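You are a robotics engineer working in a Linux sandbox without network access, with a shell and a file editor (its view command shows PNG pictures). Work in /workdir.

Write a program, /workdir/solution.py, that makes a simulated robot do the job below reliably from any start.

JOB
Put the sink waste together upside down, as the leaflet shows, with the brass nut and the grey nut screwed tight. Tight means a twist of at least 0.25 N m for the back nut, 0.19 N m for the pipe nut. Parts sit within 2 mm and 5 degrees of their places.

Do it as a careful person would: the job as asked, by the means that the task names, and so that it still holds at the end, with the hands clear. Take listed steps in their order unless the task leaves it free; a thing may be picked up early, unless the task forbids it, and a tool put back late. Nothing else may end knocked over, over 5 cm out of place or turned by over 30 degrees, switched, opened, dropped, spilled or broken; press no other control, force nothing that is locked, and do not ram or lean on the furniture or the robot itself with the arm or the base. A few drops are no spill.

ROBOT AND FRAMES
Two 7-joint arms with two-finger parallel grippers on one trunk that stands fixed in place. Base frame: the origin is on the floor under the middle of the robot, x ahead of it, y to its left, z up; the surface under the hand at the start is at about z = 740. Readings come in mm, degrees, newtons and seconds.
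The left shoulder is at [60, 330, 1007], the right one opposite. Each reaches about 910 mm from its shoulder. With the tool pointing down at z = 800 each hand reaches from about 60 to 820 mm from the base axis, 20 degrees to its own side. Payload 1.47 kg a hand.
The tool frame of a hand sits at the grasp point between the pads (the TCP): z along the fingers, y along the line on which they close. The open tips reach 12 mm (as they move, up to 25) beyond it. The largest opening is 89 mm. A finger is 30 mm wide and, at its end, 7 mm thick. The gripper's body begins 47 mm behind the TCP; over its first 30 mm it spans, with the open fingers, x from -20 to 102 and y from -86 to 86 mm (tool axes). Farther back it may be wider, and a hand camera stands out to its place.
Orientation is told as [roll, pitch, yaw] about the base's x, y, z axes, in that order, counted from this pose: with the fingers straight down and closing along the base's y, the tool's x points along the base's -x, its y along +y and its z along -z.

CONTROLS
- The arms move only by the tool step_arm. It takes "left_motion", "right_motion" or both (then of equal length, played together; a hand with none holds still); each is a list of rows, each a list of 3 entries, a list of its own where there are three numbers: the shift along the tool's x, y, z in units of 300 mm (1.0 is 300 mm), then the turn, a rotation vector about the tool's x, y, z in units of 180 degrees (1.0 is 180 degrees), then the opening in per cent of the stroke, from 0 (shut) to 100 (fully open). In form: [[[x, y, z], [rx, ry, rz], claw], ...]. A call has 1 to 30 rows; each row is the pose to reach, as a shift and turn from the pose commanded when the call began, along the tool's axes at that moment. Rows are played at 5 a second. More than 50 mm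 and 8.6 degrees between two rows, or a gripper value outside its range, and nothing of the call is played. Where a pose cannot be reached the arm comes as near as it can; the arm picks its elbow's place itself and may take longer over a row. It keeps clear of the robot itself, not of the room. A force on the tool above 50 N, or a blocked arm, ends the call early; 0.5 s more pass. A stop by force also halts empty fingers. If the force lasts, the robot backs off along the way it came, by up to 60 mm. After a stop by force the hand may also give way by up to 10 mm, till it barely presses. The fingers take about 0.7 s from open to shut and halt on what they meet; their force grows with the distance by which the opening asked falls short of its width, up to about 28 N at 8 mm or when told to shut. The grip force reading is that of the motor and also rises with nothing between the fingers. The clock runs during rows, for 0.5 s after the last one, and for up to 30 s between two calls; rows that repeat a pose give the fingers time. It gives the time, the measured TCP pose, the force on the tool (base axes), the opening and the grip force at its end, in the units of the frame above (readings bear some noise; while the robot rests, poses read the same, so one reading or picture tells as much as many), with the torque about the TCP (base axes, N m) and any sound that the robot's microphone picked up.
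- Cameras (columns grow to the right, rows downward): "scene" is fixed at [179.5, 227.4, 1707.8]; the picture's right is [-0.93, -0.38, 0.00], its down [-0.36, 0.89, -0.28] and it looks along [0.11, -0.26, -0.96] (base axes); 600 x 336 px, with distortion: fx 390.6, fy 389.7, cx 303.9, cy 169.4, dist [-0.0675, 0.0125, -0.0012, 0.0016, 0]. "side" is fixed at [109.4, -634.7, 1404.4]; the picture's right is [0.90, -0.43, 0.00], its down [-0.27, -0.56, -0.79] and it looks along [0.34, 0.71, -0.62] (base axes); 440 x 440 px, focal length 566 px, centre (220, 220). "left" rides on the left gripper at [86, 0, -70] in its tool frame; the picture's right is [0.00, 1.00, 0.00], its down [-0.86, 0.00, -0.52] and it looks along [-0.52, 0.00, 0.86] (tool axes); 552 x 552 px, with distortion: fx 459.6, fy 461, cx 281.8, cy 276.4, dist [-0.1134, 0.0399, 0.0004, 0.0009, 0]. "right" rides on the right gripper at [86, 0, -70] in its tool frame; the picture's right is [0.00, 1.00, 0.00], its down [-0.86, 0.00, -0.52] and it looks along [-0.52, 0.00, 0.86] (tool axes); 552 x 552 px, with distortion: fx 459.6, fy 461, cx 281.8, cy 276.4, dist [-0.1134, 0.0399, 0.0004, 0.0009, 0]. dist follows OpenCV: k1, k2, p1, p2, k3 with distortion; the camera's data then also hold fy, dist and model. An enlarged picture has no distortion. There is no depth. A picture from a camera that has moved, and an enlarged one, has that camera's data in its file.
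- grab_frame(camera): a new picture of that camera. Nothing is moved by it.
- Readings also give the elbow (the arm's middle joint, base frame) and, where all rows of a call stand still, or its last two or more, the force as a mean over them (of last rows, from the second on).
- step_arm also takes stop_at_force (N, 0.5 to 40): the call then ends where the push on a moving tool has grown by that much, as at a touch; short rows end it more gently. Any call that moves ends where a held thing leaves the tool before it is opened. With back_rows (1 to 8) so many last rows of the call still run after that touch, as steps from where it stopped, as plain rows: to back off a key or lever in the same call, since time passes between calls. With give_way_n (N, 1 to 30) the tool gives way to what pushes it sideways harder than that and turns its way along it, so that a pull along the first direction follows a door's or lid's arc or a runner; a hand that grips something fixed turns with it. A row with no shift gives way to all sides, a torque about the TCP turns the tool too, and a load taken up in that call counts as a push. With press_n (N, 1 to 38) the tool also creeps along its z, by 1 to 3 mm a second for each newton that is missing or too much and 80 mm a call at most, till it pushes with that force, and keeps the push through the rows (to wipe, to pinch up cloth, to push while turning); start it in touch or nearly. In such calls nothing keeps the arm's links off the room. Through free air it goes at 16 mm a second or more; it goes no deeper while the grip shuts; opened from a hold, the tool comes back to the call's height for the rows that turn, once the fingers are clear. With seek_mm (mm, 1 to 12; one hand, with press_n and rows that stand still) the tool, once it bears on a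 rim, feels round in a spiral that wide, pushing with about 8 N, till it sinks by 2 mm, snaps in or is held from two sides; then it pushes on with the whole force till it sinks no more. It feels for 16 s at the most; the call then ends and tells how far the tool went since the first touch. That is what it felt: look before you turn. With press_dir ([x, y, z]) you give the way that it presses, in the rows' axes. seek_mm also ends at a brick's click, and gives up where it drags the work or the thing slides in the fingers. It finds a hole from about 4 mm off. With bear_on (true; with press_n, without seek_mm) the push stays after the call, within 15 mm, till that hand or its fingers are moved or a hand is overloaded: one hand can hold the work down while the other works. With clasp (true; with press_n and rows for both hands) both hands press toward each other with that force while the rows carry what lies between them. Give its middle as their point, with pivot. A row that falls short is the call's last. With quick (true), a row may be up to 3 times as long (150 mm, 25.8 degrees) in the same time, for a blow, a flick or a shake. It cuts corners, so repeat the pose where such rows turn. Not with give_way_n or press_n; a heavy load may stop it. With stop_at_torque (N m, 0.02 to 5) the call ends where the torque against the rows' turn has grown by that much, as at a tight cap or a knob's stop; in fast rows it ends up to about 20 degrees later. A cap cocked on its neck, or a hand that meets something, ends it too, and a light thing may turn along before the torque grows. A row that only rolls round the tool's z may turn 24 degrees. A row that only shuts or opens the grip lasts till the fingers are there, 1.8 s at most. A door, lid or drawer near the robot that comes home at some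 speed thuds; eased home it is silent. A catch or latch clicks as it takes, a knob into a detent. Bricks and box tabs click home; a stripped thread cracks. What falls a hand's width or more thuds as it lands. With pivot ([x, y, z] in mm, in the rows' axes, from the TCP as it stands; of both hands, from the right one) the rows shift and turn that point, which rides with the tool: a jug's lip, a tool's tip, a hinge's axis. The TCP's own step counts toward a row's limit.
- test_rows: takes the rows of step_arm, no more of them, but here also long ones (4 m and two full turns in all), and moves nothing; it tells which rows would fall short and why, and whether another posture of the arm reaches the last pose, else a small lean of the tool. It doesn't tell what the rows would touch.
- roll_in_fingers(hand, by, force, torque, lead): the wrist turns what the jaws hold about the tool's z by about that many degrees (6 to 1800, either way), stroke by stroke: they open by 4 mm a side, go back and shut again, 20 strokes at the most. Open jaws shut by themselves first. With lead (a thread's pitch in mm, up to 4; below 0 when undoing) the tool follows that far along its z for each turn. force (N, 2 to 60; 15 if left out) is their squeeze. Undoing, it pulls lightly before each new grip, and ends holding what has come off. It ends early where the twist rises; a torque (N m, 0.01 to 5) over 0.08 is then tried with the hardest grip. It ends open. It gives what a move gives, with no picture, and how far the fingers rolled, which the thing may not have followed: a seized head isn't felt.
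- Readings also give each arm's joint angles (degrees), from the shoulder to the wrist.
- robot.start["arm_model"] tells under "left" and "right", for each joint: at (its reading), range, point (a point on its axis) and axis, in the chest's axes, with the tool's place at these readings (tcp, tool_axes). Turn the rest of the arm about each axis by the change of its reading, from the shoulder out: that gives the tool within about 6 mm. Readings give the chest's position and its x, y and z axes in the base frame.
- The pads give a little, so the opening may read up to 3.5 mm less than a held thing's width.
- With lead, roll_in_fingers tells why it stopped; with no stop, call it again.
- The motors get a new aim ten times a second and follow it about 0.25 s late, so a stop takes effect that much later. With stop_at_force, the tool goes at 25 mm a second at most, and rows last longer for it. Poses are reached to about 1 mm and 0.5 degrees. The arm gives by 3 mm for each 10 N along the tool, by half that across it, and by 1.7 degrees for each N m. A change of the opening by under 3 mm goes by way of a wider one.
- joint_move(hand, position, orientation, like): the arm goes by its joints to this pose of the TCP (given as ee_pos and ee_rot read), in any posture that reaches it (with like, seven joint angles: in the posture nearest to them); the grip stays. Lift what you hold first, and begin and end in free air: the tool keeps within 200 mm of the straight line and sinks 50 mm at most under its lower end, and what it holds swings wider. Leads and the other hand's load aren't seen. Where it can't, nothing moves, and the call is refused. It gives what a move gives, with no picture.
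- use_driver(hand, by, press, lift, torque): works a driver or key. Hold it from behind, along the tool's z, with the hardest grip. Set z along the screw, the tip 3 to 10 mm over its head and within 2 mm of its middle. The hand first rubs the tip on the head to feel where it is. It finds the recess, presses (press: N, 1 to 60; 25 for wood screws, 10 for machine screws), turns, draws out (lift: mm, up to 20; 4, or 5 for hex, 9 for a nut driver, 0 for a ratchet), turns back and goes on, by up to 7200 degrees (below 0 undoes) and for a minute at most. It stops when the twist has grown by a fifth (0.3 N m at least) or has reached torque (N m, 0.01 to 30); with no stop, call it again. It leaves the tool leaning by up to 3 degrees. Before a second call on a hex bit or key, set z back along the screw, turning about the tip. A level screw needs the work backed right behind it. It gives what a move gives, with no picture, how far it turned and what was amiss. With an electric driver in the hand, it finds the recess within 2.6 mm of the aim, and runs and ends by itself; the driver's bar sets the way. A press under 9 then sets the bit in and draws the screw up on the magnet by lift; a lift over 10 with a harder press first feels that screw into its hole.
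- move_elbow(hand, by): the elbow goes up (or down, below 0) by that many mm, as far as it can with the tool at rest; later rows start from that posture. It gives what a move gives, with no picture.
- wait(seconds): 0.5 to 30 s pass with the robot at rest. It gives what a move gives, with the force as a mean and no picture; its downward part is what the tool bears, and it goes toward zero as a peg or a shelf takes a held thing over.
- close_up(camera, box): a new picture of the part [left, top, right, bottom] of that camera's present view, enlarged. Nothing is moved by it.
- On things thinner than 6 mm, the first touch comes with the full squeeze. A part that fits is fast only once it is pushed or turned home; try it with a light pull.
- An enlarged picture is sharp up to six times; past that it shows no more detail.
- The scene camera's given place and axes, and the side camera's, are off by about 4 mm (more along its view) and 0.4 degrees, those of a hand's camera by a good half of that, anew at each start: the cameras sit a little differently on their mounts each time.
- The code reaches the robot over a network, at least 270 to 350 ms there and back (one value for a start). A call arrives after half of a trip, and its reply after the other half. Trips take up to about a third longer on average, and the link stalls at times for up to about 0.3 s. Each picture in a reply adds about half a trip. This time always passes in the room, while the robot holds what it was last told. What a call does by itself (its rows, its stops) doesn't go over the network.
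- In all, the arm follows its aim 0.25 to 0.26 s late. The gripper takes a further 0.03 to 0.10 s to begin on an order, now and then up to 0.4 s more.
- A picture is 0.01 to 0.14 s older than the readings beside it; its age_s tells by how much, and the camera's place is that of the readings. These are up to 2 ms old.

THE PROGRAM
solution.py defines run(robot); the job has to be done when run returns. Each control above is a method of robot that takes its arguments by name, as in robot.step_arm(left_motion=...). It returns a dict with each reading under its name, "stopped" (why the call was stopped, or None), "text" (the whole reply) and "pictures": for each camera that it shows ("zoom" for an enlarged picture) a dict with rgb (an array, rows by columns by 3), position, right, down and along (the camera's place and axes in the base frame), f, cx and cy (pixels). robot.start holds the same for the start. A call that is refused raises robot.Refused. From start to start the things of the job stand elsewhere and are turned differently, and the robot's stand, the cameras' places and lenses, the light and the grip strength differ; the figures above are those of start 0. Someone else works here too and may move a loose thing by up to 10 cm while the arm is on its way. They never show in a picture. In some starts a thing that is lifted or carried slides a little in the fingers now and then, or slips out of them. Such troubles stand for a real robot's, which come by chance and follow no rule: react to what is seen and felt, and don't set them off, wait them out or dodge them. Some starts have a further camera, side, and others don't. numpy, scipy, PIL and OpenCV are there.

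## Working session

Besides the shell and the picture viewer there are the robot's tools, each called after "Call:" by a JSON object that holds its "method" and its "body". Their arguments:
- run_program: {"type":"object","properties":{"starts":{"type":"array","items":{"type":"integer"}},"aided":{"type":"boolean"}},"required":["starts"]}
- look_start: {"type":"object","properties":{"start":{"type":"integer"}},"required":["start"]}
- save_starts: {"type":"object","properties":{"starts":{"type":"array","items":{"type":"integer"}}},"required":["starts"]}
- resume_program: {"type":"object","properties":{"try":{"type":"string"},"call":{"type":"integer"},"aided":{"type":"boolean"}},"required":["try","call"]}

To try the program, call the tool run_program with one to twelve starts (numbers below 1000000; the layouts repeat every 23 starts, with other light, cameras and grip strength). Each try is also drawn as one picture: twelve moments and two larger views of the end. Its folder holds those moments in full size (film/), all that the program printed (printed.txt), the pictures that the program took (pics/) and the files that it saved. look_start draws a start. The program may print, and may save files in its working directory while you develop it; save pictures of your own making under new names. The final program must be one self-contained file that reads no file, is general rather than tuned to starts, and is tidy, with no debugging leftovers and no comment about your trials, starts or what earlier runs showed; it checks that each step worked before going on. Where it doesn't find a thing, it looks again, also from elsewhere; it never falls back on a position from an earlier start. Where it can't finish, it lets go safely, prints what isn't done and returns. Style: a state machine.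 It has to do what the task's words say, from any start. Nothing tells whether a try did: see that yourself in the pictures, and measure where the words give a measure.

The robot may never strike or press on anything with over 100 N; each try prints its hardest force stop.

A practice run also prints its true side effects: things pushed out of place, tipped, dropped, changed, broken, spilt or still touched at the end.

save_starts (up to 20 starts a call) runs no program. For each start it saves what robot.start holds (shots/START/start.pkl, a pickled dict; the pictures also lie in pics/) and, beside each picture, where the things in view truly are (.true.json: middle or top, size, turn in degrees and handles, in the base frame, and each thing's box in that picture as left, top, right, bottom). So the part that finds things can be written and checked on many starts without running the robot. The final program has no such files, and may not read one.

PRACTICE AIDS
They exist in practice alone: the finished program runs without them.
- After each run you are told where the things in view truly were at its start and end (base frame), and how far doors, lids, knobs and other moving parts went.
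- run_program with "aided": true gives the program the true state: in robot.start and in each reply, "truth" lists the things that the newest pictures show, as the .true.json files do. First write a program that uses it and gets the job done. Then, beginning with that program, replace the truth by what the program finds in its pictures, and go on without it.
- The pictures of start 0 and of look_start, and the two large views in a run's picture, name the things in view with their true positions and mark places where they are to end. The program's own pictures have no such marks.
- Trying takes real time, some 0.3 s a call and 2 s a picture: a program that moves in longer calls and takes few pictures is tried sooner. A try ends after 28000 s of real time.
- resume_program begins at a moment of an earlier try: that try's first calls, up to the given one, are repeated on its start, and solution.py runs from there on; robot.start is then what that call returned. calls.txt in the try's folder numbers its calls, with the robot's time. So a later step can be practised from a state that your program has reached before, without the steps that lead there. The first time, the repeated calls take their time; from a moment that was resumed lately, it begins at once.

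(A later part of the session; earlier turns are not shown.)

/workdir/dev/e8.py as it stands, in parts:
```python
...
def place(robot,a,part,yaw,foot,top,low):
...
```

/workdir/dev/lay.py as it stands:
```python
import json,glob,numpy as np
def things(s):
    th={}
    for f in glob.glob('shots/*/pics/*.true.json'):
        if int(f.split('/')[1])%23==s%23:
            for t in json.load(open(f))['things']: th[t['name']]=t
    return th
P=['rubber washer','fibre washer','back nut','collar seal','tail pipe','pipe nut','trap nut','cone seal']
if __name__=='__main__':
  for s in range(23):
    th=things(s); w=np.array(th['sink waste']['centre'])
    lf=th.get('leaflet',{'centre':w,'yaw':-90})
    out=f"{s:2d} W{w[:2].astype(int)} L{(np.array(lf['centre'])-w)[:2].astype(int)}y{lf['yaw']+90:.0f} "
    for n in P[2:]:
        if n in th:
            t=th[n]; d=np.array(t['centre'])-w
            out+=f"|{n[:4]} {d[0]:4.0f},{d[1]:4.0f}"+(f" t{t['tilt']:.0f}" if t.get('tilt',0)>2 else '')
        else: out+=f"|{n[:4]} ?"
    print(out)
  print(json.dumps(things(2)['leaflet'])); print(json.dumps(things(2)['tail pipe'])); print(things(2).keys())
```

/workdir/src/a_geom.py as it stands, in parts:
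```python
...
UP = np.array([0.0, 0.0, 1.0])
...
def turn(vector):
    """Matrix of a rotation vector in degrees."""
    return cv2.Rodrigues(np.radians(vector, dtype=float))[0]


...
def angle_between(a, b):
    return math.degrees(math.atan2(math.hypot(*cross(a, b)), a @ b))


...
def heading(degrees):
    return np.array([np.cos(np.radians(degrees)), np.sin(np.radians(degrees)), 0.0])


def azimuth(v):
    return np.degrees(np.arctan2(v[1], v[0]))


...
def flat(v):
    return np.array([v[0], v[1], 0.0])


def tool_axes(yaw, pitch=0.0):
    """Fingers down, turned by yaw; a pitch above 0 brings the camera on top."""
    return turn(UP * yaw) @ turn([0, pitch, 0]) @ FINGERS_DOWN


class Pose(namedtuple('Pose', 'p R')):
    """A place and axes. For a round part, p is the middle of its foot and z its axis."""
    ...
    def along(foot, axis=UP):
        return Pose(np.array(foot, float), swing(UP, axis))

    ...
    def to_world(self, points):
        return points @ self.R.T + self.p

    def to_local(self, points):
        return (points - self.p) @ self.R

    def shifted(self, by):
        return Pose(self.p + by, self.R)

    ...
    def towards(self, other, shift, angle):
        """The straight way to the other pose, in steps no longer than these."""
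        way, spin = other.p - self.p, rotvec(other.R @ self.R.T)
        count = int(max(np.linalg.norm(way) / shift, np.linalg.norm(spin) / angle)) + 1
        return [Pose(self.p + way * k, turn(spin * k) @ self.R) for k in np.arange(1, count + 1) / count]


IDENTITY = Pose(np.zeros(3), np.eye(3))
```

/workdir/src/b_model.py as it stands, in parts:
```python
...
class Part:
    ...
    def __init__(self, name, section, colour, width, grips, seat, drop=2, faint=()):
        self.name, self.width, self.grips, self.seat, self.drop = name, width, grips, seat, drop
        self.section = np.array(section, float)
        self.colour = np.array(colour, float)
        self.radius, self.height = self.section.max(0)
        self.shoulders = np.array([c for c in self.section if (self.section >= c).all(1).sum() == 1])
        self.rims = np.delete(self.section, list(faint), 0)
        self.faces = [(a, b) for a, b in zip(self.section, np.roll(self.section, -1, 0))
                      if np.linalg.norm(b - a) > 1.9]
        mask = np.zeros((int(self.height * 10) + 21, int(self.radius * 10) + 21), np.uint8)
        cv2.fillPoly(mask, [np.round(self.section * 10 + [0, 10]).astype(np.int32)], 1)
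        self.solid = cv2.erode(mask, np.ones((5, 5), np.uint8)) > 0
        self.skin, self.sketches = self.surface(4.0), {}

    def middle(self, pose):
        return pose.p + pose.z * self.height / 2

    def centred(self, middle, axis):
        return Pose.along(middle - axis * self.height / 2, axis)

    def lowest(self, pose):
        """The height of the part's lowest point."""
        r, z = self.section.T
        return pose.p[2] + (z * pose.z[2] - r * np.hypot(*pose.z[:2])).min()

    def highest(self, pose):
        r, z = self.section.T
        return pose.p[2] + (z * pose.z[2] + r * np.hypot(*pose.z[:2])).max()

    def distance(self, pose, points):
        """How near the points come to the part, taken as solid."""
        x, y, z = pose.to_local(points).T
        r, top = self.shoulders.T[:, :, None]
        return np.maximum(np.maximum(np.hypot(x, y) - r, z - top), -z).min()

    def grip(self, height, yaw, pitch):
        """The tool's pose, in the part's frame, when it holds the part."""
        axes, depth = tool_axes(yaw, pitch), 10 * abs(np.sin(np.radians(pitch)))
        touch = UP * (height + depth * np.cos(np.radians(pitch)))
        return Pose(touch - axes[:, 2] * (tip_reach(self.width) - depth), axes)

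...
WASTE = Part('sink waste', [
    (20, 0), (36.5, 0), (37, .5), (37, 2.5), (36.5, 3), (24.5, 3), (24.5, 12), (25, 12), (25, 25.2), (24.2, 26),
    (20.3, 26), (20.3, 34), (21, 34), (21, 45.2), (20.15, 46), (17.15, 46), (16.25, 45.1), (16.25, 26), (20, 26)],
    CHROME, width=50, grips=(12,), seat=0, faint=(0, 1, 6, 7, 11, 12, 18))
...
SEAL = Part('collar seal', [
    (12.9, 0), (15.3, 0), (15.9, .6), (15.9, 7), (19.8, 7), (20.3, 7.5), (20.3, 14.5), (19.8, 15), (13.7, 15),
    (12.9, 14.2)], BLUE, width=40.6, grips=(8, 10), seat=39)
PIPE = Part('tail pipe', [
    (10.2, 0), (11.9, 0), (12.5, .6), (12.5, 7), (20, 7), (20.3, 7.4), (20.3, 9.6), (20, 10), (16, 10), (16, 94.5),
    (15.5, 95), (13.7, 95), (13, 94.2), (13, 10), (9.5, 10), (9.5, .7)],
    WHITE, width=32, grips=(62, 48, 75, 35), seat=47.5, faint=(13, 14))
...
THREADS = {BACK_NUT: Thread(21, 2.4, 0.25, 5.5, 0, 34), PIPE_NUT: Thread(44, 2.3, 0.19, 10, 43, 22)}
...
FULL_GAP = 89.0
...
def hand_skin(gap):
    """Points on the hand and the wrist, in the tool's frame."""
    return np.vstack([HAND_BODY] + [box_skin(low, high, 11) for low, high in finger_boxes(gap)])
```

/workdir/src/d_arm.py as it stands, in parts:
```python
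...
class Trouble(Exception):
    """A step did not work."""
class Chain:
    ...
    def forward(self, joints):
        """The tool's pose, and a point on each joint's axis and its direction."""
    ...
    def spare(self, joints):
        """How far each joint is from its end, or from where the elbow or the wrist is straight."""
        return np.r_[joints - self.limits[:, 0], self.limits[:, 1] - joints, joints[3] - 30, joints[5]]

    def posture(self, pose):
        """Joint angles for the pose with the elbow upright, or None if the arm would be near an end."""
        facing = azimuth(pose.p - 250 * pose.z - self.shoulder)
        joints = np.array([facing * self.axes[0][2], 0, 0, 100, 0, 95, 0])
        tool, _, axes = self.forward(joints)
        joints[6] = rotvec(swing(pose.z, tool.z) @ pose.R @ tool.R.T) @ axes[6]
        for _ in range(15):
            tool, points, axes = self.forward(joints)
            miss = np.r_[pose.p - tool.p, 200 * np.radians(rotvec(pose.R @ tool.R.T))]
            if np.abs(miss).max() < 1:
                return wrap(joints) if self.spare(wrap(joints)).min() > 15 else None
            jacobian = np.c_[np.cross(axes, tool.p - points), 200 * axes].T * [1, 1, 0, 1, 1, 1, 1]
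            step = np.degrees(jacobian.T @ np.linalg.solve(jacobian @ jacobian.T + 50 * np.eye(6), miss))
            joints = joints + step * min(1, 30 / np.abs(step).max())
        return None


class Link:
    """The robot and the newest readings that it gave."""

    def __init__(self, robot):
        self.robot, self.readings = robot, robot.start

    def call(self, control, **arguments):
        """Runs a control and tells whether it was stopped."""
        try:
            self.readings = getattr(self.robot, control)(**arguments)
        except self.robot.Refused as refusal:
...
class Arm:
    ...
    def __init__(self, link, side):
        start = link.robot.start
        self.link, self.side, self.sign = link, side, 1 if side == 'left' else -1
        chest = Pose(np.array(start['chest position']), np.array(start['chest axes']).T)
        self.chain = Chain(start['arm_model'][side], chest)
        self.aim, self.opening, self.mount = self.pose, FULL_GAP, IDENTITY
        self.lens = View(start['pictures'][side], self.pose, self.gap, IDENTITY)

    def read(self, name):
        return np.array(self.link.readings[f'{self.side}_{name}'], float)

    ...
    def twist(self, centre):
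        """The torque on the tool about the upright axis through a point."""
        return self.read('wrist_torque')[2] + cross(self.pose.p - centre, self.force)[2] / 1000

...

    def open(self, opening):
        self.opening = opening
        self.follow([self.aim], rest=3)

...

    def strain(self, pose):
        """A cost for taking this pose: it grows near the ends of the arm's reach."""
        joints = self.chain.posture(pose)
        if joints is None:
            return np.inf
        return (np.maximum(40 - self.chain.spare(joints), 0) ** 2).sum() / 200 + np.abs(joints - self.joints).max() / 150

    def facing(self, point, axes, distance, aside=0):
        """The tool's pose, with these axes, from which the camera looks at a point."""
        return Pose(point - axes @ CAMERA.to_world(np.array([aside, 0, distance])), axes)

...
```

```bash
cd /workdir; python dev/lay.py; cat dev/e8.py; ls runs; cat solution.py | tail -80
```

```text
 0 W[380 -10] L[287  -2]y-1 |back   45,  97|coll -144, 175|tail   -7,-170|pipe   99, -16|trap -133,-173|cone  -59, 103
 1 W[530 -60] L[0 0]y0 |back   45,  97|coll -131, 201|tail -141,-220|pipe -132,  38|trap   19,-102|cone -112, -64 t15
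 2 W[380 -10] L[300   1]y10 |back   45,  97|coll -109, -85 t21|tail  149,   1 t93|pipe -107,  41 t15|trap  -21,-138|cone -142,-200
 3 W[ 580 -110] L[274   8]y1 |back   45,  97|coll -107,  72 t25|tail  -89,-189|pipe -113, -31 t13|trap   90,  -1|cone  115,-192 t14
 4 W[380 -10] L[280 -36]y-5 |back   45,  97|coll  -97, -39|tail   84, -44|pipe -118,-166 t11|trap   88,-192|cone  -29,-152
 5 W[380 -10] L[263 -31]y2 |back    0,  95|coll  -84,  16|tail -151, -99|pipe  104, -87 t18|trap   36,-175|cone -111,-188 t16
 6 W[380  40] L[285   0]y8 |back -118,  15 t9|coll   53, 100|tail  144, -71 t93|pipe  -75,-113|trap   13,-197|cone  -70,-217
 7 W[430  40] L[266 -23]y-3 |back  105,  53 t13|coll  -86,  85|tail -162, -90 t94|pipe -122,-162 t10|trap   92,-203|cone    3,-119
 8 W[530 -60] L[276  -7]y2 |back   94,  13|coll -120, -35|tail -138,-196|pipe -134,  80|trap   85,-103|cone -125,-122
 9 W[380 -10] L[295  -2]y-13 |back  -87, -37|coll  -78,  93|tail  -16,-133|pipe -105,-161 t17|trap   74,-212|cone  -16,-200
10 W[430 -10] L[268 -21]y-2 |back   79,-105|coll  105,  64 t29|tail -154,-154 t94|pipe   78,-223|trap   -5,-193|cone -108,  23 t17
11 W[430  40] L[287 -16]y6 |back   45,  97|coll -124, -28|tail   -6,-171|pipe  -73, 103|trap -141,-133|cone  104,-207 t22
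12 W[380 -10] L[284   8]y4 |back   45,  97|coll  -50, 100|tail  -34,-182|pipe -111,-204 t14|trap   86, -18|cone  -90,  30
13 W[380 -10] L[272  -6]y-7 |back   45,  97|coll -140,  48|tail   -8,-101|pipe  -83, -57|trap -135,-197|cone  -12,-170
14 W[430  40] L[273  -4]y3 |back   45,  97|coll -141,  22|tail -146, -52|pipe  -26, -87|trap   69,-142|cone -138,-160
15 W[380 -10] L[256 -19]y0 |back -116,  63 t10|coll -150, 227|tail   98, -69|pipe -143,-222|trap   79,-156|cone -112, -63 t15
16 W[430 -10] L[296 -27]y-7 |back   45,  97|coll  113, -99 t17|tail  -92,-210|pipe  -93,-113|trap   79,-194|cone -135, -35
17 W[380  90] L[255 -20]y4 |back   45,  97|coll   82,   1|tail -121,-172|pipe -138,  14|trap  -21, -88|cone   21,-216
18 W[530 -60] L[0 0]y0 |back   45,  97|coll -134,  98|tail   84,-160|pipe  -16,-179|trap   96, -26|cone -111, -97 t15
19 W[430  90] L[283 -34]y-5 |back   61,  92|coll  -72,  24|tail   97,-185|pipe -106, -69 t17|trap  -36,  92|cone -141,-196
20 W[530 -60] L[0 0]y0 |back   45,  97|coll  -83, -60|tail   77,-168|pipe  -97,  30|trap  108,  19 t15|cone -142,-126
21 W[480 -10] L[275 -26]y4 |back   98, -10|coll   87,  65|tail   13,-113|pipe  -92,-178|trap   57,-203|cone -114,  73 t14
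22 W[430  40] L[274  -9]y-7 |back -110,  67 t11|coll  116,  76|tail -152, -22 t93|pipe  -84,-177|trap   24,-215|cone   99, -29
{"name": "leaflet", "centre": [680.0, -9.0, 873.0], "size": [420.0, 193.0, 265.0], "yaw": -80.0, "tilt": 0, "foot_top_z": [740.0, 1005.0], "box": [-10, 233, 282, 570]}
{"name": "tail pipe", "centre": [529.0, -9.0, 758.0], "size": [41.0, 41.0, 95.0], "yaw": -109.0, "tilt": 93, "foot_top_z": [731.0, 786.0], "box": [-10, 162, 47, 276]}
dict_keys(['rubber washer', 'fibre washer', 'collar seal', 'tail pipe', 'trap nut', 'cone seal', 'back nut', 'pipe nut', 'teal cloth', 'sink waste', 'parts board', 'leaflet', 'orange towel', 'linen tray', 'divider'])
ALL=['sink waste','collar seal','tail pipe','pipe nut','trap nut','cone seal']
def place(robot,a,part,yaw,foot,top,low):
    T=truth(robot,[part.name],('scene','side')); t=T[part.name]
    g=2*part.grip_radius; off=part.grip_height+tip_reach(g); R=tool_axes(yaw)
    G=Pose(np.r_[t['centre'][:2],t['foot_top_z'][0]+off],R)
    a.opening=g+16; a.move(Pose(np.r_[a.pose.p[:2],980],a.pose.R))
    a.jump(Pose(np.r_[G.p[:2],980],R)); a.move(G.shifted(UP*25)); a.settle(G.shifted(UP*25)); a.move(G,step=10); a.settle(G)
    a.open(0)
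    W=np.array(truth(robot,[],(a.side,'scene'))['sink waste']['centre'],float)
    A=Pose(np.r_[W[:2],top+8+off],R)
    a.move(Pose(np.r_[G.p[:2],max(A.p[2],G.p[2]+110)],R),Pose(np.r_[A.p[:2],max(A.p[2],G.p[2]+110)],R),A); a.settle(A)
    T=truth(robot,[part.name,'sink waste','tail pipe'],(a.side,))
    A=a.pose.shifted(flat(np.array(T['sink waste' if part is PIPE else 'tail pipe']['centre'])-T[part.name]['centre'])); a.settle(A)
    z=top+8
    while z>low:
        z=max(low,z-(4 if z>top-26 else 15))
        if a.move(Pose(np.r_[A.p[:2],z+off],R),step=2,stop_at_force=8): break
    truth(robot,[part.name,'tail pipe'],(a.side,))
    a.open(g+14); truth(robot,[part.name,'tail pipe'],(a.side,))
    a.move(Pose(np.r_[A.p[:2],960],R)); truth(robot,ALL,(a.side,))
def run(robot):
    link=Link(robot); robot.start['arm_model']=MODEL; robot.start['pictures']={s:robot.grab_frame(camera=s)['pictures'][s] for s in ('left','right')}
    link.call('wait',seconds=.5)
    a=Arm(link,'right')
    N=['pipe nut','sink waste']
    T=truth(robot,N,('right',)); c=np.array(T['pipe nut']['centre'],float)
    def grip(yaw,c):
        R=tool_axes(yaw,43); return Pose(c+UP*3-R@[0,0,12],R)
    a.opening=67; a.move(grip(-40,c)); a.settle()
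    for newtons,sweep in ((15,15),(25,15),(36,15),(36,15),(36,-8),(36,30)):
        a.open(0); a.bear(newtons); truth(robot,N,('right',))
        for k in range(abs(sweep)//3):
            a.follow([a.aim.turned(-UP*t*np.sign(sweep),c) for t in (1,2,3)])
            T=truth(robot,[],('right',))
            print('CURVE',newtons,'tool %.1f'%azimuth(-a.pose.R[:,0]),'twist %.2f'%a.twist(c),'Fz',a.force[2],'waste',T['sink waste']['yaw'],'rel',wrap(T['sink waste']['yaw']-T['pipe nut']['yaw']))
        a.bear(0); a.open(67)
        T=truth(robot,N,('right',)); print('CURVE released rel',wrap(T['sink waste']['yaw']-T['pipe nut']['yaw']))
        a.move(grip(-40,c)); a.settle()
    a.move(a.aim.shifted(UP*170)); a.jump(Pose(np.array([380,-100,980.]),tool_axes(-90)))
    place(robot,a,TRAP_NUT,-90,809,891,810)
    place(robot,a,CONE,180,812,891,827)
    for k in range(3): link.call('wait',seconds=3); truth(robot,['cone seal'],('right',))
    Image.fromarray(a.look(c+UP*30,70).rgb).save('done.png')
003_start0
004_start0
005_start0
006_start2
007_start0
008_start0
009_start0
010_start8
011_start0
012_start0
013_start0
014_start0
015_start23
015_start26
016_start46
016_start47
016_start48
016_start49
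016_start50
016_start51
016_start52
016_start53
016_start54
016_start55
016_start56
016_start57
017_start58
017_start59
017_start60
017_start61
017_start62
017_start63
017_start64
017_start65
017_start66
017_start67
017_start68
018_start0
019_start0
020_start0
021_start0
022_start0
023_start0
024_start0
                return
            self.move(self.aim.shifted(self.aim.R @ (GIVE * (excess @ self.aim.R))), step=3, rest=3)

    def facing(self, point, axes, distance, aside=0):
        """The tool's pose, with these axes, from which the camera looks at a point."""
        return Pose(point - axes @ CAMERA.to_world(np.array([aside, 0, distance])), axes)

    def look(self, point=None, radius=0):
        """A picture: of the whole view, or enlarged round a point."""
        if point is None:
            picture = self.link.robot.grab_frame(camera=self.side)['pictures'][self.side]
        else:
            point = self.lens.hand.to_world(self.pose.to_local(point))
            size = np.array(self.lens.rgb.shape[1::-1]) - 1
            half = min(radius * self.lens.scale(point), size.min() / 2)
            middle = np.clip(self.lens.project(point), half, size - half)
            box = [int(edge) for edge in np.r_[middle - half, middle + half]]
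            picture = self.link.robot.close_up(camera=self.side, box=box)['pictures']['zoom']
        return View(picture, self.pose, self.gap, self.mount)

np.set_printoptions(precision=1,suppress=True,linewidth=220)
from PIL import Image
_call=Link.call
def call(self,control,**kw):
    st=_call(self,control,**kw); r=self.readings
    h=kw.get('hand') or ('left' if 'left_motion' in kw else 'right')
    n=len(kw.get(h+'_motion',[]))
    print(f"   {h[0]} {control[:5]}{n} t{r['t']}",r[h+'_ee_pos'],r[h+'_ee_rot'],'F',r.get(h+'_mean force',r[h+'_contact_force']),'T',r[h+'_wrist_torque'],'g',r[h+'_finger_gap'],'q',[int(q) for q in r[h+'_joint angles']],r['stopped'] or '',[l for l in r['text'].split('\n') if 'ound' in l or 'short' in l] or '')
    return st
Link.call=call
def truth(robot,names=(),cams=('scene',)):
    T={}
    for c in cams: T.update({t['name']:t for t in robot.grab_frame(camera=c)['truth']})
    for n in names:
        if n in T: print('   TRUE',n,T[n]['centre'],T[n].get('yaw'),T[n].get('tilt'),T[n].get('foot_top_z'))
    return T
MODEL={'left': {'at': [82.35, -41.5, -47.09, 123.88, -29.13, 87.5, -135.08], 'range': [[-175.0, 175.0], [-116.0, 118.0], [-175.0, 175.0], [-3.0, 181.0], [-175.0, 175.0], [-95.0, 178.0], [-175.0, 175.0]], 'point': [[60.0, 330.0, 0.0], [60.0, 330.0, 0.0], [34.1, 522.4, 219.4], [75.8, 501.0, 243.1], [347.0, 284.3, 296.1], [347.0, 284.3, 296.1], [401.0, 230.7, 199.1]], 'axis': [[0.0, 0.0, -1.0], [0.9911, 0.1332, 0.0], [0.0883, -0.6567, -0.7489], [0.6017, 0.6343, -0.4853], [-0.7082, 0.7047, 0.043], [0.7054, 0.7088, 0.0012], [-0.0013, -0.0004, 1.0]], 'slides': [False, False, False, False, False, False, False], 'tcp': [401.2, 230.8, 49.3], 'tool_axes': [[-1.0, -0.001, -0.0013], [-0.001, 1.0, 0.0004], [0.0013, 0.0004, -1.0]]}, 'right': {'at':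 [47.35, -17.64, -10.08, 117.74, -3.09, 79.66, -141.72], 'range': [[-175.0, 175.0], [-116.0, 118.0], [-175.0, 175.0], [-3.0, 181.0], [-175.0, 175.0], [-95.0, 178.0], [-175.0, 175.0]], 'point': [[60.0, -330.0, 0.0], [60.0, -330.0, 0.0], [-0.1, -395.3, 279.2], [40.0, -365.3, 294.9], [317.9, -151.1, 309.5], [317.9, -151.1, 309.5], [377.5, -104.0, 212.5]], 'axis': [[0.0, 0.0, 1.0], [-0.7356, 0.6775, 0.0], [-0.2053, -0.2229, 0.953], [-0.6113, 0.7897, 0.053], [0.772, 0.6097, -0.1796], [-0.6198, 0.7848, 0.0], [0.0, 0.0, -1.0]], 'slides': [False, False, False, False, False, False, False], 'tcp': [377.5, -104.0, 62.7], 'tool_axes': [[-1.0, -0.0003, 0.0], [-0.0003, 1.0, 0.0], [0.0, 0.0, -1.0]]}}
ALL=['sink waste','collar seal','tail pipe','pipe nut','trap nut','cone seal']
def place(robot,a,part,yaw,foot,top,low):
    T=truth(robot,[part.name],('scene','side')); t=T[part.name]
    g=2*part.grip_radius; off=part.grip_height+tip_reach(g); R=tool_axes(yaw)
    G=Pose(np.r_[t['centre'][:2],t['foot_top_z'][0]+off],R)
    a.opening=g+16; a.move(Pose(np.r_[a.pose.p[:2],980],a.pose.R))
    a.jump(Pose(np.r_[G.p[:2],980],R)); a.move(G.shifted(UP*25)); a.settle(); a.move(G,step=10); a.settle()
    a.open(0)
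    W=np.array(truth(robot,[],(a.side,'scene'))['sink waste']['centre'],float)
    A=Pose(np.r_[W[:2],top+8+off],R)
    a.move(Pose(np.r_[G.p[:2],max(A.p[2],G.p[2]+110)],R),Pose(np.r_[A.p[:2],max(A.p[2],G.p[2]+110)],R),A); a.settle()
    T=truth(robot,[part.name,'sink waste','tail pipe'],(a.side,))
    A=a.pose.shifted(flat(np.array(T['sink waste' if part is PIPE else 'tail pipe']['centre'])-T[part.name]['centre'])); a.move(A); a.settle()
    z=top+8
    while z>low:
        z=max(low,z-(4 if z>top-26 else 15))
        if a.move(Pose(np.r_[A.p[:2],z+off],R),step=2,stop_at_force=8): break
    truth(robot,[part.name,'tail pipe'],(a.side,))
    a.open(g+14); truth(robot,[part.name,'tail pipe'],(a.side,))
    a.move(Pose(np.r_[A.p[:2],960],R)); truth(robot,ALL,(a.side,))
def run(robot):
    link=Link(robot); robot.start['arm_model']=MODEL; robot.start['pictures']={s:robot.grab_frame(camera=s)['pictures'][s] for s in ('left','right')}
    link.call('wait',seconds=.5)
    a=Arm(link,'right')
    N=['pipe nut','sink waste']
    T=truth(robot,N,('right',)); c=np.array(T['pipe nut']['centre'],float)
    def grip(yaw,c):
        R=tool_axes(yaw,43); return Pose(c+UP*3-R@[0,0,12],R)
    a.opening=67; a.move(grip(-40,c)); a.settle()
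    for newtons,sweep in ((15,15),(25,15),(36,15),(36,15),(36,-8),(36,30)):
        a.open(0); a.bear(newtons); truth(robot,N,('right',))
        for k in range(abs(sweep)//3):
            a.follow([a.aim.turned(-UP*t*np.sign(sweep),c) for t in (1,2,3)])
            T=truth(robot,[],('right',))
            print('CURVE',newtons,'tool %.1f'%azimuth(-a.pose.R[:,0]),'twist %.2f'%a.twist(c),'Fz',a.force[2],'waste',T['sink waste']['yaw'],'rel',wrap(T['sink waste']['yaw']-T['pipe nut']['yaw']))
        a.bear(0); a.open(67)
        T=truth(robot,N,('right',)); print('CURVE released rel',wrap(T['sink waste']['yaw']-T['pipe nut']['yaw']))
        a.move(grip(-40,c)); a.settle()
    a.move(a.aim.shifted(UP*170)); a.jump(Pose(np.array([380,-100,980.]),tool_axes(-90)))
    place(robot,a,TRAP_NUT,-90,809,891,810)
    place(robot,a,CONE,180,812,891,827)
    for k in range(3): link.call('wait',seconds=3); truth(robot,['cone seal'],('right',))
    Image.fromarray(a.look(c+UP*30,70).rgb).save('done.png')
```

View /workdir/start0/pics/000_scene.png

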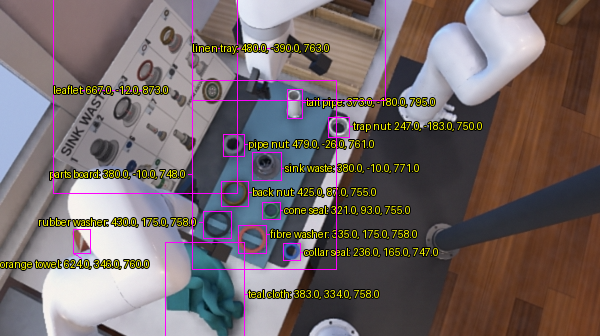

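View /workdir/start0/pics/000_right.png

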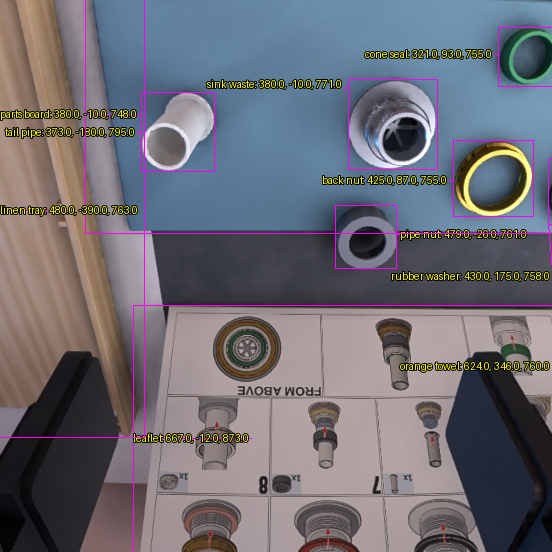

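```bash
cd /workdir; cat dev/e7.py; echo ------; cat dev/e6.py; echo -----; cat dev/e5.py; echo; echo -----; cat dev/vlib.py dev/t8.py
```

```text
def run(robot):
    link=Link(robot); robot.start['arm_model']=MODEL; robot.start['pictures']={s:robot.grab_frame(camera=s)['pictures'][s] for s in ('left','right')}
    link.call('wait',seconds=.5)
    a=Arm(link,'right')
    N=['pipe nut','sink waste','tail pipe']
    T=truth(robot,N,('right',)); c=np.array(T['pipe nut']['centre'],float)
    def grip(yaw,c):
        R=tool_axes(yaw,43); return Pose(c+UP*3-R@[0,0,12],R)
    G=grip(-15,c); a.opening=67
    a.jump(G.shifted(UP*170)); a.move(G.shifted(UP*20),stop_at_force=8); a.settle(); a.move(G,step=5,stop_at_force=8); a.settle()
    v=a.look(c,60); Image.fromarray(v.rgb).save('g0.png'); Image.fromarray(robot.grab_frame(camera='side')['pictures']['side']['rgb']).save('g1.png')
    for k in range(22):
        a.open(0); a.bear(14)
        st=a.follow([a.aim.turned(-UP*t,c).shifted(-UP*2.4*t/360) for t in np.linspace(0,105,15)[1:]],stop_at_torque=0.1)
        print('STROKE',k,st,'%.2f'%a.twist(c))
        a.bear(0); a.open(67)
        T=truth(robot,N,('right',)); c[2]=T['pipe nut']['centre'][2]
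        y=azimuth(-a.aim.R[:,0])
        a.follow([grip(t,c) for t in np.linspace(y,-15,int(abs(y+15)/7.5)+2)]); a.settle()
        if st: break
------
def run(robot):
    link=Link(robot); robot.start['arm_model']=MODEL; robot.start['pictures']={s:robot.grab_frame(camera=s)['pictures'][s] for s in ('left','right')}
    link.call('wait',seconds=.5)
    a=Arm(link,'right'); rng=np.random.default_rng(0)
    C=a.pose
    Link.call=_call
    for k in range(12):
        d=rng.normal(size=3)*[1,1,1]*(0.7 if k<6 else 3)
        p0=a.pose; N=C.shifted(d); a.follow([N],origin=C,rest=2); C=N
        print('cmd',d.round(2),'moved',(a.pose.p-p0.p).round(2),'err',(a.pose.p-C.p).round(2),rotvec(a.pose.R@C.R.T).round(2))
        if k%3==0:
            a.follow([C],origin=C,rest=2); print('      still err',(a.pose.p-C.p).round(2),rotvec(a.pose.R@C.R.T).round(2))
    for gain,rot in ((1,1),(1,0),(.6,0),(.4,0)):
        E=[]
        for k in range(8):
            T=Pose(np.array([380,-60,960.])+rng.normal(size=3)*[30,30,10],tool_axes(180+rng.normal()*20)); a.move(T); e=[]
            for i in range(4):
                m=T.p-a.pose.p; e.append(np.linalg.norm(m[:2]))
                if i<3 and e[-1]>0.4: a.follow([Pose(a.pose.p+gain*m,T.R if rot else a.pose.R)])
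            E.append(e)
        print(gain,rot,np.array2string(np.array(E).T,precision=2))
-----
ALL=['sink waste','collar seal','tail pipe','pipe nut','trap nut','cone seal']
def place(robot,a,part,yaw,foot,top,low):
    T=truth(robot,[part.name],('scene','side')); t=T[part.name]
    g=2*part.grip_radius; off=part.grip_height+tip_reach(g); R=tool_axes(yaw)
    G=Pose(np.r_[t['centre'][:2],t['foot_top_z'][0]+off],R)
    a.opening=g+16; a.move(Pose(np.r_[a.pose.p[:2],980],a.pose.R))
    a.jump(Pose(np.r_[G.p[:2],980],R)); a.move(G.shifted(UP*25)); a.settle(G.shifted(UP*25)); a.move(G,step=10); a.settle(G)
    a.open(0)
    W=np.array(truth(robot,[],(a.side,'scene'))['sink waste']['centre'],float)
    A=Pose(np.r_[W[:2],top+8+off],R)
    a.move(Pose(np.r_[G.p[:2],max(A.p[2],G.p[2]+110)],R),Pose(np.r_[A.p[:2],max(A.p[2],G.p[2]+110)],R),A); a.settle(A)
    T=truth(robot,[part.name,'sink waste','tail pipe'],(a.side,))
    A=a.pose.shifted(flat(np.array(T['sink waste' if part is PIPE else 'tail pipe']['centre'])-T[part.name]['centre'])); a.settle(A)
    z=top+8
    while z>low:
        z=max(low,z-(4 if z>top-26 else 15))
        if a.move(Pose(np.r_[A.p[:2],z+off],R),step=2,stop_at_force=8): break
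    truth(robot,[part.name,'tail pipe'],(a.side,))
    a.open(g+14); truth(robot,[part.name,'tail pipe'],(a.side,))
    a.move(Pose(np.r_[A.p[:2],960],R)); truth(robot,ALL,(a.side,))
def run(robot):
    link=Link(robot); robot.start['arm_model']=MODEL; robot.start['pictures']={s:robot.grab_frame(camera=s)['pictures'][s] for s in ('left','right')}
    L,Rr=Arm(link,'left'),Arm(link,'right')
    L.jump(Pose(np.array([330,400,1050.]),tool_axes(90)))
    place(robot,Rr,PIPE,-90,795,802,793)
    place(robot,Rr,PIPE_NUT,180,792,890,805)

-----
import pickle,glob,sys,time,os
src=''.join(open(f).read() for f in sorted(glob.glob('/workdir/src/[a-c]_*.py')))
exec(src)
ID=Pose(np.zeros(3),np.eye(3))
def load(s):
    return pickle.load(open(glob.glob(f'/workdir/runs/01[567]_start{s}/data.pkl')[0],'rb'))
def mkview(e,mount=ID): return View(e['pic'],Pose(*e['pose']),float(e['gap']),mount)
BY={p.name:p for p in PARTS}
def overlay(view,items,up=2,fingers=False):
    im=cv2.resize(view.rgb,None,fx=up,fy=up,interpolation=cv2.INTER_CUBIC)
    for k,(part,pose) in enumerate(items):
        pts,_=part.edges(pose.to_local(view.eye),1.5); pts=pose.to_world(pts); pts=pts[view.shows(pts,items[:k]+items[k+1:])]
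        for u,v in (view.project(pts)+.5)*up-.5: cv2.circle(im,(int(u*16),int(v*16)),14,(255,0,255),-1,cv2.LINE_AA,4)
    if fingers:
        for lo,hi in view.fingers:
            c=np.array([[x,y,z] for x in (lo[0],hi[0]) for y in (lo[1],hi[1]) for z in (lo[2],hi[2])])
            if view.camera.to_local(view.hand.to_world(c))[:,2].min()<5: continue
            h=cv2.convexHull((view.project(view.hand.to_world(c))*up).astype(np.int32)); cv2.polylines(im,[h],True,(255,255,0))
    return im
def imsave(f,ims,cols):
    h=max(i.shape[0] for i in ims);w=max(i.shape[1] for i in ims)
    M=np.zeros((h*((len(ims)+cols-1)//cols),w*cols,3),np.uint8)
    for k,i in enumerate(ims): M[k//cols*h:k//cols*h+i.shape[0],k%cols*w:k%cols*w+i.shape[1]]=i
    cv2.imwrite(f,M[...,::-1])
import glob,pickle,time
exec(''.join(open(f).read() for f in sorted(glob.glob('/workdir/src/[a-d]_*.py'))))
np.set_printoptions(precision=1,suppress=True,linewidth=200)
class R: start=pickle.load(open('/workdir/shots/0/start.pkl','rb'))
a=Arm(Link(R),'left')
for q4 in (10,20,30,40,45,50,60,70): print(q4,np.linalg.norm(a.chain.forward(np.array([0,0,0,q4,0,90,0.]))[1][4]-a.chain.shoulder))
for p in PARTS: print(p.name,p.shoulders.tolist(),len(p.skin[0]))
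```

```bash
cd /workdir; python - <<'E'
import re
s=open('src/d_arm.py').read()
old=s[s.index('    def strain(self, pose):'):s.index('    def facing(self')]
s=s.replace(old,'')
s=s.replace('''        return None


class Link:''','''        return None

    def strain(self, joints):
        """A cost for a posture: it grows near the ends of the arm's reach."""
        return np.inf if joints is None else (np.maximum(40 - self.spare(joints), 0) ** 2).sum() / 200


def effort(joints, other):
    """A cost for going from one posture to another."""
    return np.abs(joints - other).max() / 150


class Link:''')
s=s.replace('''    def open(self, opening):''','''    def mean_twist(self, centre, count):
        twists = []
        for _ in range(count):
            self.link.call('wait', seconds=0.5)
            twists.append(self.twist(centre))
        return np.mean(twists)

    def open(self, opening):''')
s=s.replace("self.aim, self.opening, self.mount = self.pose, FULL_GAP, IDENTITY\n","self.aim, self.opening, self.mount = self.pose, FULL_GAP, IDENTITY\n        self.home = Pose(np.array([300, 520 * self.sign, 1080.0]), tool_axes(180))\n")
open('src/d_arm.py','w').write(s)
s=open('src/b_model.py').read()
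s=s.replace('''        self.section = np.array(section, float)
''','''        self.opening = width + 16
        self.section = np.array(section, float)
''')
s=s.replace('''    def centred(self, middle, axis):''','''    def top(self, pose):
        return pose.p + pose.z * self.height

    def centred(self, middle, axis):''')
open('src/b_model.py','w').write(s)
E
cat > src/e_room.py <<'E'


# ---------------------------------------------------------------- the room

TABLE = 740.0
BOARD_HEIGHT = 8.0
BAR_HALF = np.array([46.0, 9.0])
TALLEST = BOARD_HEIGHT + PIPE.height
TRUNK = 130.0


class Room:
    """What is known of the table: the parts, the board, the bars under the washers and the leaflet."""

    def __init__(self):
        self.poses, self.stack = {}, [WASTE]
        self.board, self.bars, self.leaflet = None, [], None

    @property
    def foot(self):
        return self.poses[WASTE].p

    @property
    def table(self):
        return self.foot[2] - BOARD_HEIGHT if WASTE in self.poses else TABLE

    @property
    def ceiling(self):
        """A height that no part reaches."""
        return max([self.table + TALLEST] + [part.highest(pose) for part, pose in self.poses.items()])

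    @property
    def anchor(self):
        """The part of the stack that the next part goes over or into."""
        return [part for part in self.stack if part in (WASTE, SEAL, PIPE)][-1]

    def others(self, *skip):
        return [(part, pose) for part, pose in self.poses.items() if part not in skip]

    def stacked(self, *skip):
        return [(part, self.poses[part]) for part in self.stack if part not in skip]

    def landing(self, part):
        """Where a part comes to rest when it is put on the stack."""
        return Pose.along(self.foot + UP * (THREADS[part].start if part in THREADS else part.seat))

    def move_stack(self, point):
        """Notes that the stack's axis goes through this point."""
        shift = flat(point - self.foot)
        self.poses.update({part: pose.shifted(shift) for part, pose in self.stacked()})

    def floor(self, points):
        """The height of the table, the board or a bar under each point; until they are seen, of what may be there."""
        if not self.board:
            return np.full(len(points), self.table + TALLEST)
        level = np.full(len(points), self.table)
        for top, half in [self.board] + self.bars:
            level[(np.abs(top.to_local(points)[:, :2]) < half + 2).all(1)] = top.p[2]
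        return level

    def headroom(self, points):
        return (points[:, 2] - self.floor(points)).min()

    def clearance(self, points, skip=()):
        """How far the points keep from the parts and the leaflet."""
        gaps = [part.distance(pose, points) for part, pose in self.others(*skip)]
        if self.leaflet:
            gaps.append(self.leaflet.to_local(points)[:, 2].min() - 6)
        return min(gaps, default=np.inf)

    def crowding(self, tool, gap, skip=()):
        """A cost for the hand being there: near things, near the trunk, or low beyond the board's ends."""
        points = tool.to_world(hand_skin(gap))
        headroom = self.headroom(points)
        clearance = self.clearance(points, skip) if headroom > 0.9 else 0
        if clearance < 1.5:
            return np.inf
        cost = (max(14 - clearance, 0) / 6) ** 2 + max(3 - headroom, 0) / 2 + max(TRUNK - points[:, 0].min(), 0) / 10
        if self.board:
            beyond = np.abs(self.board.top.to_local(points)[:, 1]) - self.board.half[1] - 10
            cost += max(np.minimum(beyond, self.table + 70 - points[:, 2]).max(), 0) / 6
        return cost

    def plausible(self, part, pose):
        """Whether a part can lie there: neither in the table or the air, nor in the leaflet's drawings."""
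        drawn = self.leaflet and self.leaflet.to_local(part.middle(pose))[2] < 8
        return -12 < part.lowest(pose) - self.table < 60 and not drawn

    def taken(self, part, pose):
        """Whether another part is known to be at this place."""
        return any(np.linalg.norm(part.middle(pose) - other.middle(there)) < 0.5 * (part.radius + other.radius)
                   for other, there in self.others(part) if other not in self.stack)


# ---------------------------------------------------------------- planning

HOVER = 20.0

Choice = namedtuple('Choice', 'cost arm tool joints')
NO_CHOICE = Choice(np.inf, None, None, None)


def cheapest(choices):
    return min(choices, key=lambda choice: choice.cost, default=NO_CHOICE)


class Planner:
    """Chooses the arm and the pose of the hand for looking, picking up, putting down and screwing.

    doubt adds chance to the costs, so that what has failed is not tried the same way again.
    """

    def __init__(self, room):
        self.room, self.doubt, self.dice = room, 0.0, np.random.default_rng(0)

    def choice(self, arm, tool, cost):
        joints = arm.chain.posture(tool) if cost < np.inf else None
        return Choice(cost + arm.chain.strain(joints), arm, tool, joints)

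    def chance(self):
        return self.doubt * self.dice.random()

    def nearest(self, choices):
        """The best choice, counting the way to it from where its arm is."""
        return cheapest(choice._replace(cost=choice.cost + effort(choice.joints, choice.arm.joints) + self.chance())
                        for choice in choices if choice.cost < np.inf)

    def vantage(self, arms, point, pitch, distance):
        """A pose from which a camera looks at the point."""
        tools = [(arm, arm.facing(point, tool_axes(yaw, pitch), distance)) for arm in arms for yaw in range(0, 360, 30)]
        return self.nearest(self.choice(arm, tool, self.room.crowding(tool, FULL_GAP)) for arm, tool in tools)

    def lift(self, part, grip):
        """How far above its landing the part must be let go, for the hand to keep off the stack."""
        points = np.vstack([hand_skin(gap) for gap in (part.width, part.opening)])
        points = (self.room.landing(part) @ grip).to_world(points)
        for lift in np.arange(part.drop + 1):
            margin = 3 if PIPE in self.room.stack else 0.9
            if all(other.distance(pose, points + UP * lift) > margin for other, pose in self.room.stacked()):
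                return lift
        return np.inf

    def placings(self, arm, part, grip, foot, rise):
        """The ways to stand the held part upright on that foot, coming down from so much higher."""
        skip = self.room.stack + [part]
        tools = [Pose(foot, turn(UP * yaw)) @ grip for yaw in range(0, 360, 15)]
        lows = [self.choice(arm, tool, self.room.crowding(tool, part.opening, skip)) for tool in tools]
        highs = [self.choice(arm, low.tool.shifted(UP * rise), low.cost) for low in lows]
        return [low._replace(cost=high.cost) for low, high in zip(lows, highs) if high.cost < np.inf]

    def fittings(self, arm, part, grip):
        """The ways to put the held part on the stack."""
        lift, room = self.lift(part, grip), self.room
        if lift == np.inf:
            return []
        foot = room.landing(part).p + UP * lift
        return self.placings(arm, part, grip, foot, room.anchor.top(room.poses[room.anchor])[2] + HOVER - foot[2])

    def grips(self, part):
        """The ways to close round a part with the fingers level: cost, height, pitch and the tool's pose."""
        pose = self.room.poses[part]
        pose = Pose(pose.p, pose.R @ turn(UP * azimuth(pose.R[2])))
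        pitches = range(-105, 106, 15) if part is PIPE else (0, 10, -10, 20, -20, 30, -30, 45, -45)
        for rank, height in enumerate(part.grips):
            for pitch, yaw in ((pitch, yaw) for pitch in pitches for yaw in range(0, 360, 15)):
                tool = pose @ part.grip(height, yaw, pitch)
                slant = angle_between(tool.z, -UP)
                if abs(tool.R[2, 1]) > 0.14 or slant > 60:
                    continue
                if part.distance(pose, tool.to_world(hand_skin(part.opening))) > 3:
                    cost = rank / 2 + (pitch / (60 if part is PIPE else 20)) ** 2 + (slant / 50) ** 2 + 5 * abs(tool.R[2, 1])
                    yield cost + self.room.crowding(tool, part.opening, [part]) + self.chance(), height, pitch, tool

    def pick(self, arms, part):
        """The best way to take a part; one from which it cannot go on the stack at once comes last."""
        found, fittings = NO_CHOICE, {}
        for cost, height, pitch, tool in sorted(self.grips(part), key=lambda grip: grip[0]):
            if cost >= found.cost:
                break
            for arm in arms:
                choice = self.choice(arm, tool, cost)
                if choice.cost >= found.cost or arm.chain.posture(tool.shifted(UP * 120)) is None:
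                    continue
                if (arm, height, pitch) not in fittings:
                    fittings[arm, height, pitch] = self.fittings(arm, part, part.grip(height, 0, pitch))
                onward = min([way.cost + effort(way.joints, choice.joints) for way in fittings[arm, height, pitch]] + [15])
                total = choice.cost + onward + effort(choice.joints, arm.joints) / 2
                found = cheapest([found, choice._replace(cost=total)])
        return found

    def free_spot(self, arms, arm, part, grip):
        """A way to set the held part down on the board, where both arms reach it if that can be."""
        top, half = self.room.board
        spots = [top.to_world(np.array([x, y, 0]))
                 for x in np.linspace(-1, 1, 5) * (half[0] - 40) for y in np.linspace(-1, 1, 13) * (half[1] - 40)]
        costs = []
        for spot in spots:
            rim = spot + np.array([heading(a) * (part.radius + 22) for a in range(0, 360, 15)] + [UP * 0]) + UP
            gap = self.room.clearance(rim, [part]) if self.room.floor(rim).max() <= spot[2] else 0
            reach = max(np.linalg.norm(flat(spot - other.chain.shoulder)) for other in arms)
            costs.append(reach / 50 + max(30 - gap, 0) / 10 + self.chance() if gap > 0 else np.inf)
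        for k in np.argsort(costs)[:min(12, np.isfinite(costs).sum())]:
            points = (Pose.along(spots[k]) @ grip).to_world(hand_skin(part.opening))
            foot = spots[k] + UP * max(spots[k][2] + 1 - points[:, 2].min(), 0)
            choice = self.nearest(way._replace(cost=way.cost + self.room.crowding(way.tool, part.opening, [part]))
                                  for way in self.placings(arm, part, grip, foot, HOVER))
            if choice.cost < np.inf:
                return choice
        return NO_CHOICE

    def stroke(self, arms, nut):
        """The best start for turning a nut clockwise, and the angle through which the hand can turn from it."""
        thread, found = THREADS[nut], (NO_CHOICE, 0)
        tools = [self.room.poses[nut] @ nut.grip(thread.grip, yaw, thread.pitch) for yaw in range(360, 0, -10)]
        costs = [self.room.crowding(tool, nut.opening, self.room.stack) for tool in tools]
        for arm in arms:
            ways = [self.choice(arm, tool, cost) for tool, cost in zip(tools, costs)] * 2
            for first in range(len(tools)):
                worst, chance = ways[first].cost, self.chance()
                for count in range(1, 21 if thread.pitch == 0 else 13):
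                    before, way = ways[first + count - 1:first + count + 1]
                    worst = max(worst, way.cost)
                    if worst == np.inf or np.abs(way.joints - before.joints).max() > 30:
                        break
                    if count >= 4 and worst + 30 / count + chance < found[0].cost:
                        found = ways[first]._replace(cost=worst + 30 / count + chance), 10 * count
        return found

    def route(self, arm, target, skin, swing_over):
        """The poses above the two ends of a way between which the hand, given as points, passes everything."""
        room, ends = self.room, (arm.aim, target)
        level = max(end.p[2] for end in ends)
        if swing_over:
            level = max([level] + [room.ceiling + 55 - (skin @ end.R.T)[:, 2].min() for end in ends])
        for rise in range(0, 200, 15):
            start, end = (Pose(np.r_[end.p[:2], level + rise], end.R) for end in ends)
            last = arm.chain.posture(end)
            if last is None:
                break
            way = start.towards(end, 15, 8)
            if swing_over:
                first = arm.chain.posture(start)
                first = arm.joints if first is None or effort(first, arm.joints) > 0.6 else first
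                way = [arm.chain.forward(joints)[0] for joints in np.linspace(first, last, 12)[1:]]
            points = np.vstack([pose.to_world(skin) for pose in way])
            if min(room.headroom(points), room.clearance(points)) > (25 if swing_over else 12):
                return start, end
        raise Trouble(f'the {arm.side} arm has no clear way')
E
cat > dev/p1.py <<'E'
import glob,pickle,time,sys
sys.path.insert(0,'/workdir/dev')
exec(''.join(open(f).read() for f in sorted(glob.glob('/workdir/src/[a-e]_*.py'))))
from lay import things
np.set_printoptions(precision=1,suppress=True,linewidth=200)
import json
for s in (2,7,10): 
    th=things(s); print(th['tail pipe'],th['collar seal'],th['parts board'])
E
python dev/p1.py; sed -n 1,60p dev/collect.py
```

```text
{'name': 'tail pipe', 'centre': [529.0, -9.0, 758.0], 'size': [41.0, 41.0, 95.0], 'yaw': -109.0, 'tilt': 93, 'foot_top_z': [731.0, 786.0], 'box': [-10, 162, 47, 276]} {'name': 'collar seal', 'centre': [271.0, -95.0, 752.0], 'size': [41.0, 41.0, 15.0], 'yaw': -78.0, 'tilt': 21, 'foot_top_z': [737.0, 768.0]} {'name': 'parts board', 'centre': [380.0, -10.0, 748.0], 'size': [480.0, 200.0, 16.0], 'yaw': -90.0, 'tilt': 0, 'foot_top_z': [740.0, 756.0], 'box': [-8, -17, 308, 161]}
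{'name': 'tail pipe', 'centre': [268.0, -50.0, 758.0], 'size': [41.0, 41.0, 95.0], 'yaw': 95.0, 'tilt': 94, 'foot_top_z': [731.0, 785.0]} {'name': 'collar seal', 'centre': [344.0, 125.0, 755.0], 'size': [41.0, 41.0, 15.0], 'yaw': 178.0, 'tilt': 0, 'foot_top_z': [748.0, 763.0], 'box': [-3, -10, 43, 26]} {'name': 'parts board', 'centre': [430.0, 40.0, 748.0], 'size': [480.0, 200.0, 16.0], 'yaw': -90.0, 'tilt': 0, 'foot_top_z': [740.0, 756.0], 'box': [-10, -17, 262, 245]}
{'name': 'tail pipe', 'centre': [276.0, -164.0, 758.0], 'size': [41.0, 41.0, 95.0], 'yaw': -87.0, 'tilt': 94, 'foot_top_z': [727.0, 789.0]} {'name': 'collar seal', 'centre': [535.0, 54.0, 754.0], 'size': [41.0, 41.0, 15.0], 'yaw': 39.0, 'tilt': 29, 'foot_top_z': [734.0, 774.0], 'box': [136, 231, 184, 268]} {'name': 'parts board', 'centre': [430.0, -10.0, 748.0], 'size': [480.0, 200.0, 16.0], 'yaw': -90.0, 'tilt': 0, 'foot_top_z': [740.0, 756.0], 'box': [-10, -16, 385, 242]}
def run(robot):
    j=J(); j.robot=robot; j.readings=robot.start
    A={s:Arm(j,s) for s in ('left','right')}
    T={}; data={}
    def grab(a,name,zoom=None,raw=True):
        if raw:
            r=robot.grab_frame(camera=a.side); pic=r['pictures'][a.side]; a.lens=pic
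            for t in r['truth']: T[t['name']]=t
            data[name]=dict(pic=pic,pose=tuple(a.pose),side=a.side,gap=a.read('finger_gap'),truth=r['truth'])
        if zoom is not None:
            c=a.pose@CAMERA
            pic=dict(a.lens,position=c.p,right=c.R[:,0],down=c.R[:,1],along=c.R[:,2])
            P,half=zoom
            u,v=proj(pic,P)[0]; h=half*pic['f']/((P-c.p)@c.z)
            b=[int(max(0,u-h)),int(max(0,v-h)),int(min(551,u+h)),int(min(551,v+h))]
            r=robot.close_up(camera=a.side,box=b)
            data[name+'_zoom']=dict(pic=r['pictures']['zoom'],pose=tuple(a.pose),side=a.side,gap=a.read('finger_gap'),truth=r['truth'])
    for s,a in A.items():
        a.move(a.aim(np.array([460,175*a.sign,740.]),tool_axes(90*a.sign,31.2),400))
    for s,a in A.items(): grab(a,'high_'+s)
    W=np.array(T['sink waste']['centre'],float)
    for s,a in sorted(A.items(),key=lambda k:-k[1].sign*W[1]):
        a.move(a.aim(np.array([W[0],W[1]+160*a.sign,740.]),tool_axes(90*a.sign,31.2),340))
    for s,a in A.items(): grab(a,'survey_'+s)
    park=lambda a: Pose(np.array([330,360*a.sign,1050.]),tool_axes(90*a.sign))
    A['right'].move(park(A['right']))
    for s,a in A.items():
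        if s=='left':
            for k,dy in enumerate((40,-40)):
                a.move(Pose(np.array([W[0]-10,W[1]+dy,960]),turn([0,-22,0])@tool_axes(15))); grab(a,f'leaf{k}')
        for k,(yaw,pitch,d,off) in enumerate(((20,0,205,50),(65,0,300,-90),(110,31,230,0),(155,-14,250,0),(200,0,205,-50),(245,0,300,90))):
            a.move(a.aim(W,tool_axes(yaw*a.sign,pitch),d,off),hold=3); grab(a,f'cal_{s}{k}',(W,48),raw=False)
        for n in ['rubber washer','back nut','collar seal','tail pipe','pipe nut','trap nut','cone seal']:
            if n in T and (T[n]['centre'][1]>W[1])==(s=='left'):
                P=np.array(T[n]['centre'],float)
                a.move(Pose(np.r_[P[:2],880],tool_axes(90*a.sign)),hold=3); grab(a,'hover_'+n,(P,60))
        a.move(park(a))
    pickle.dump((data,T),open('data.pkl','wb'))
```

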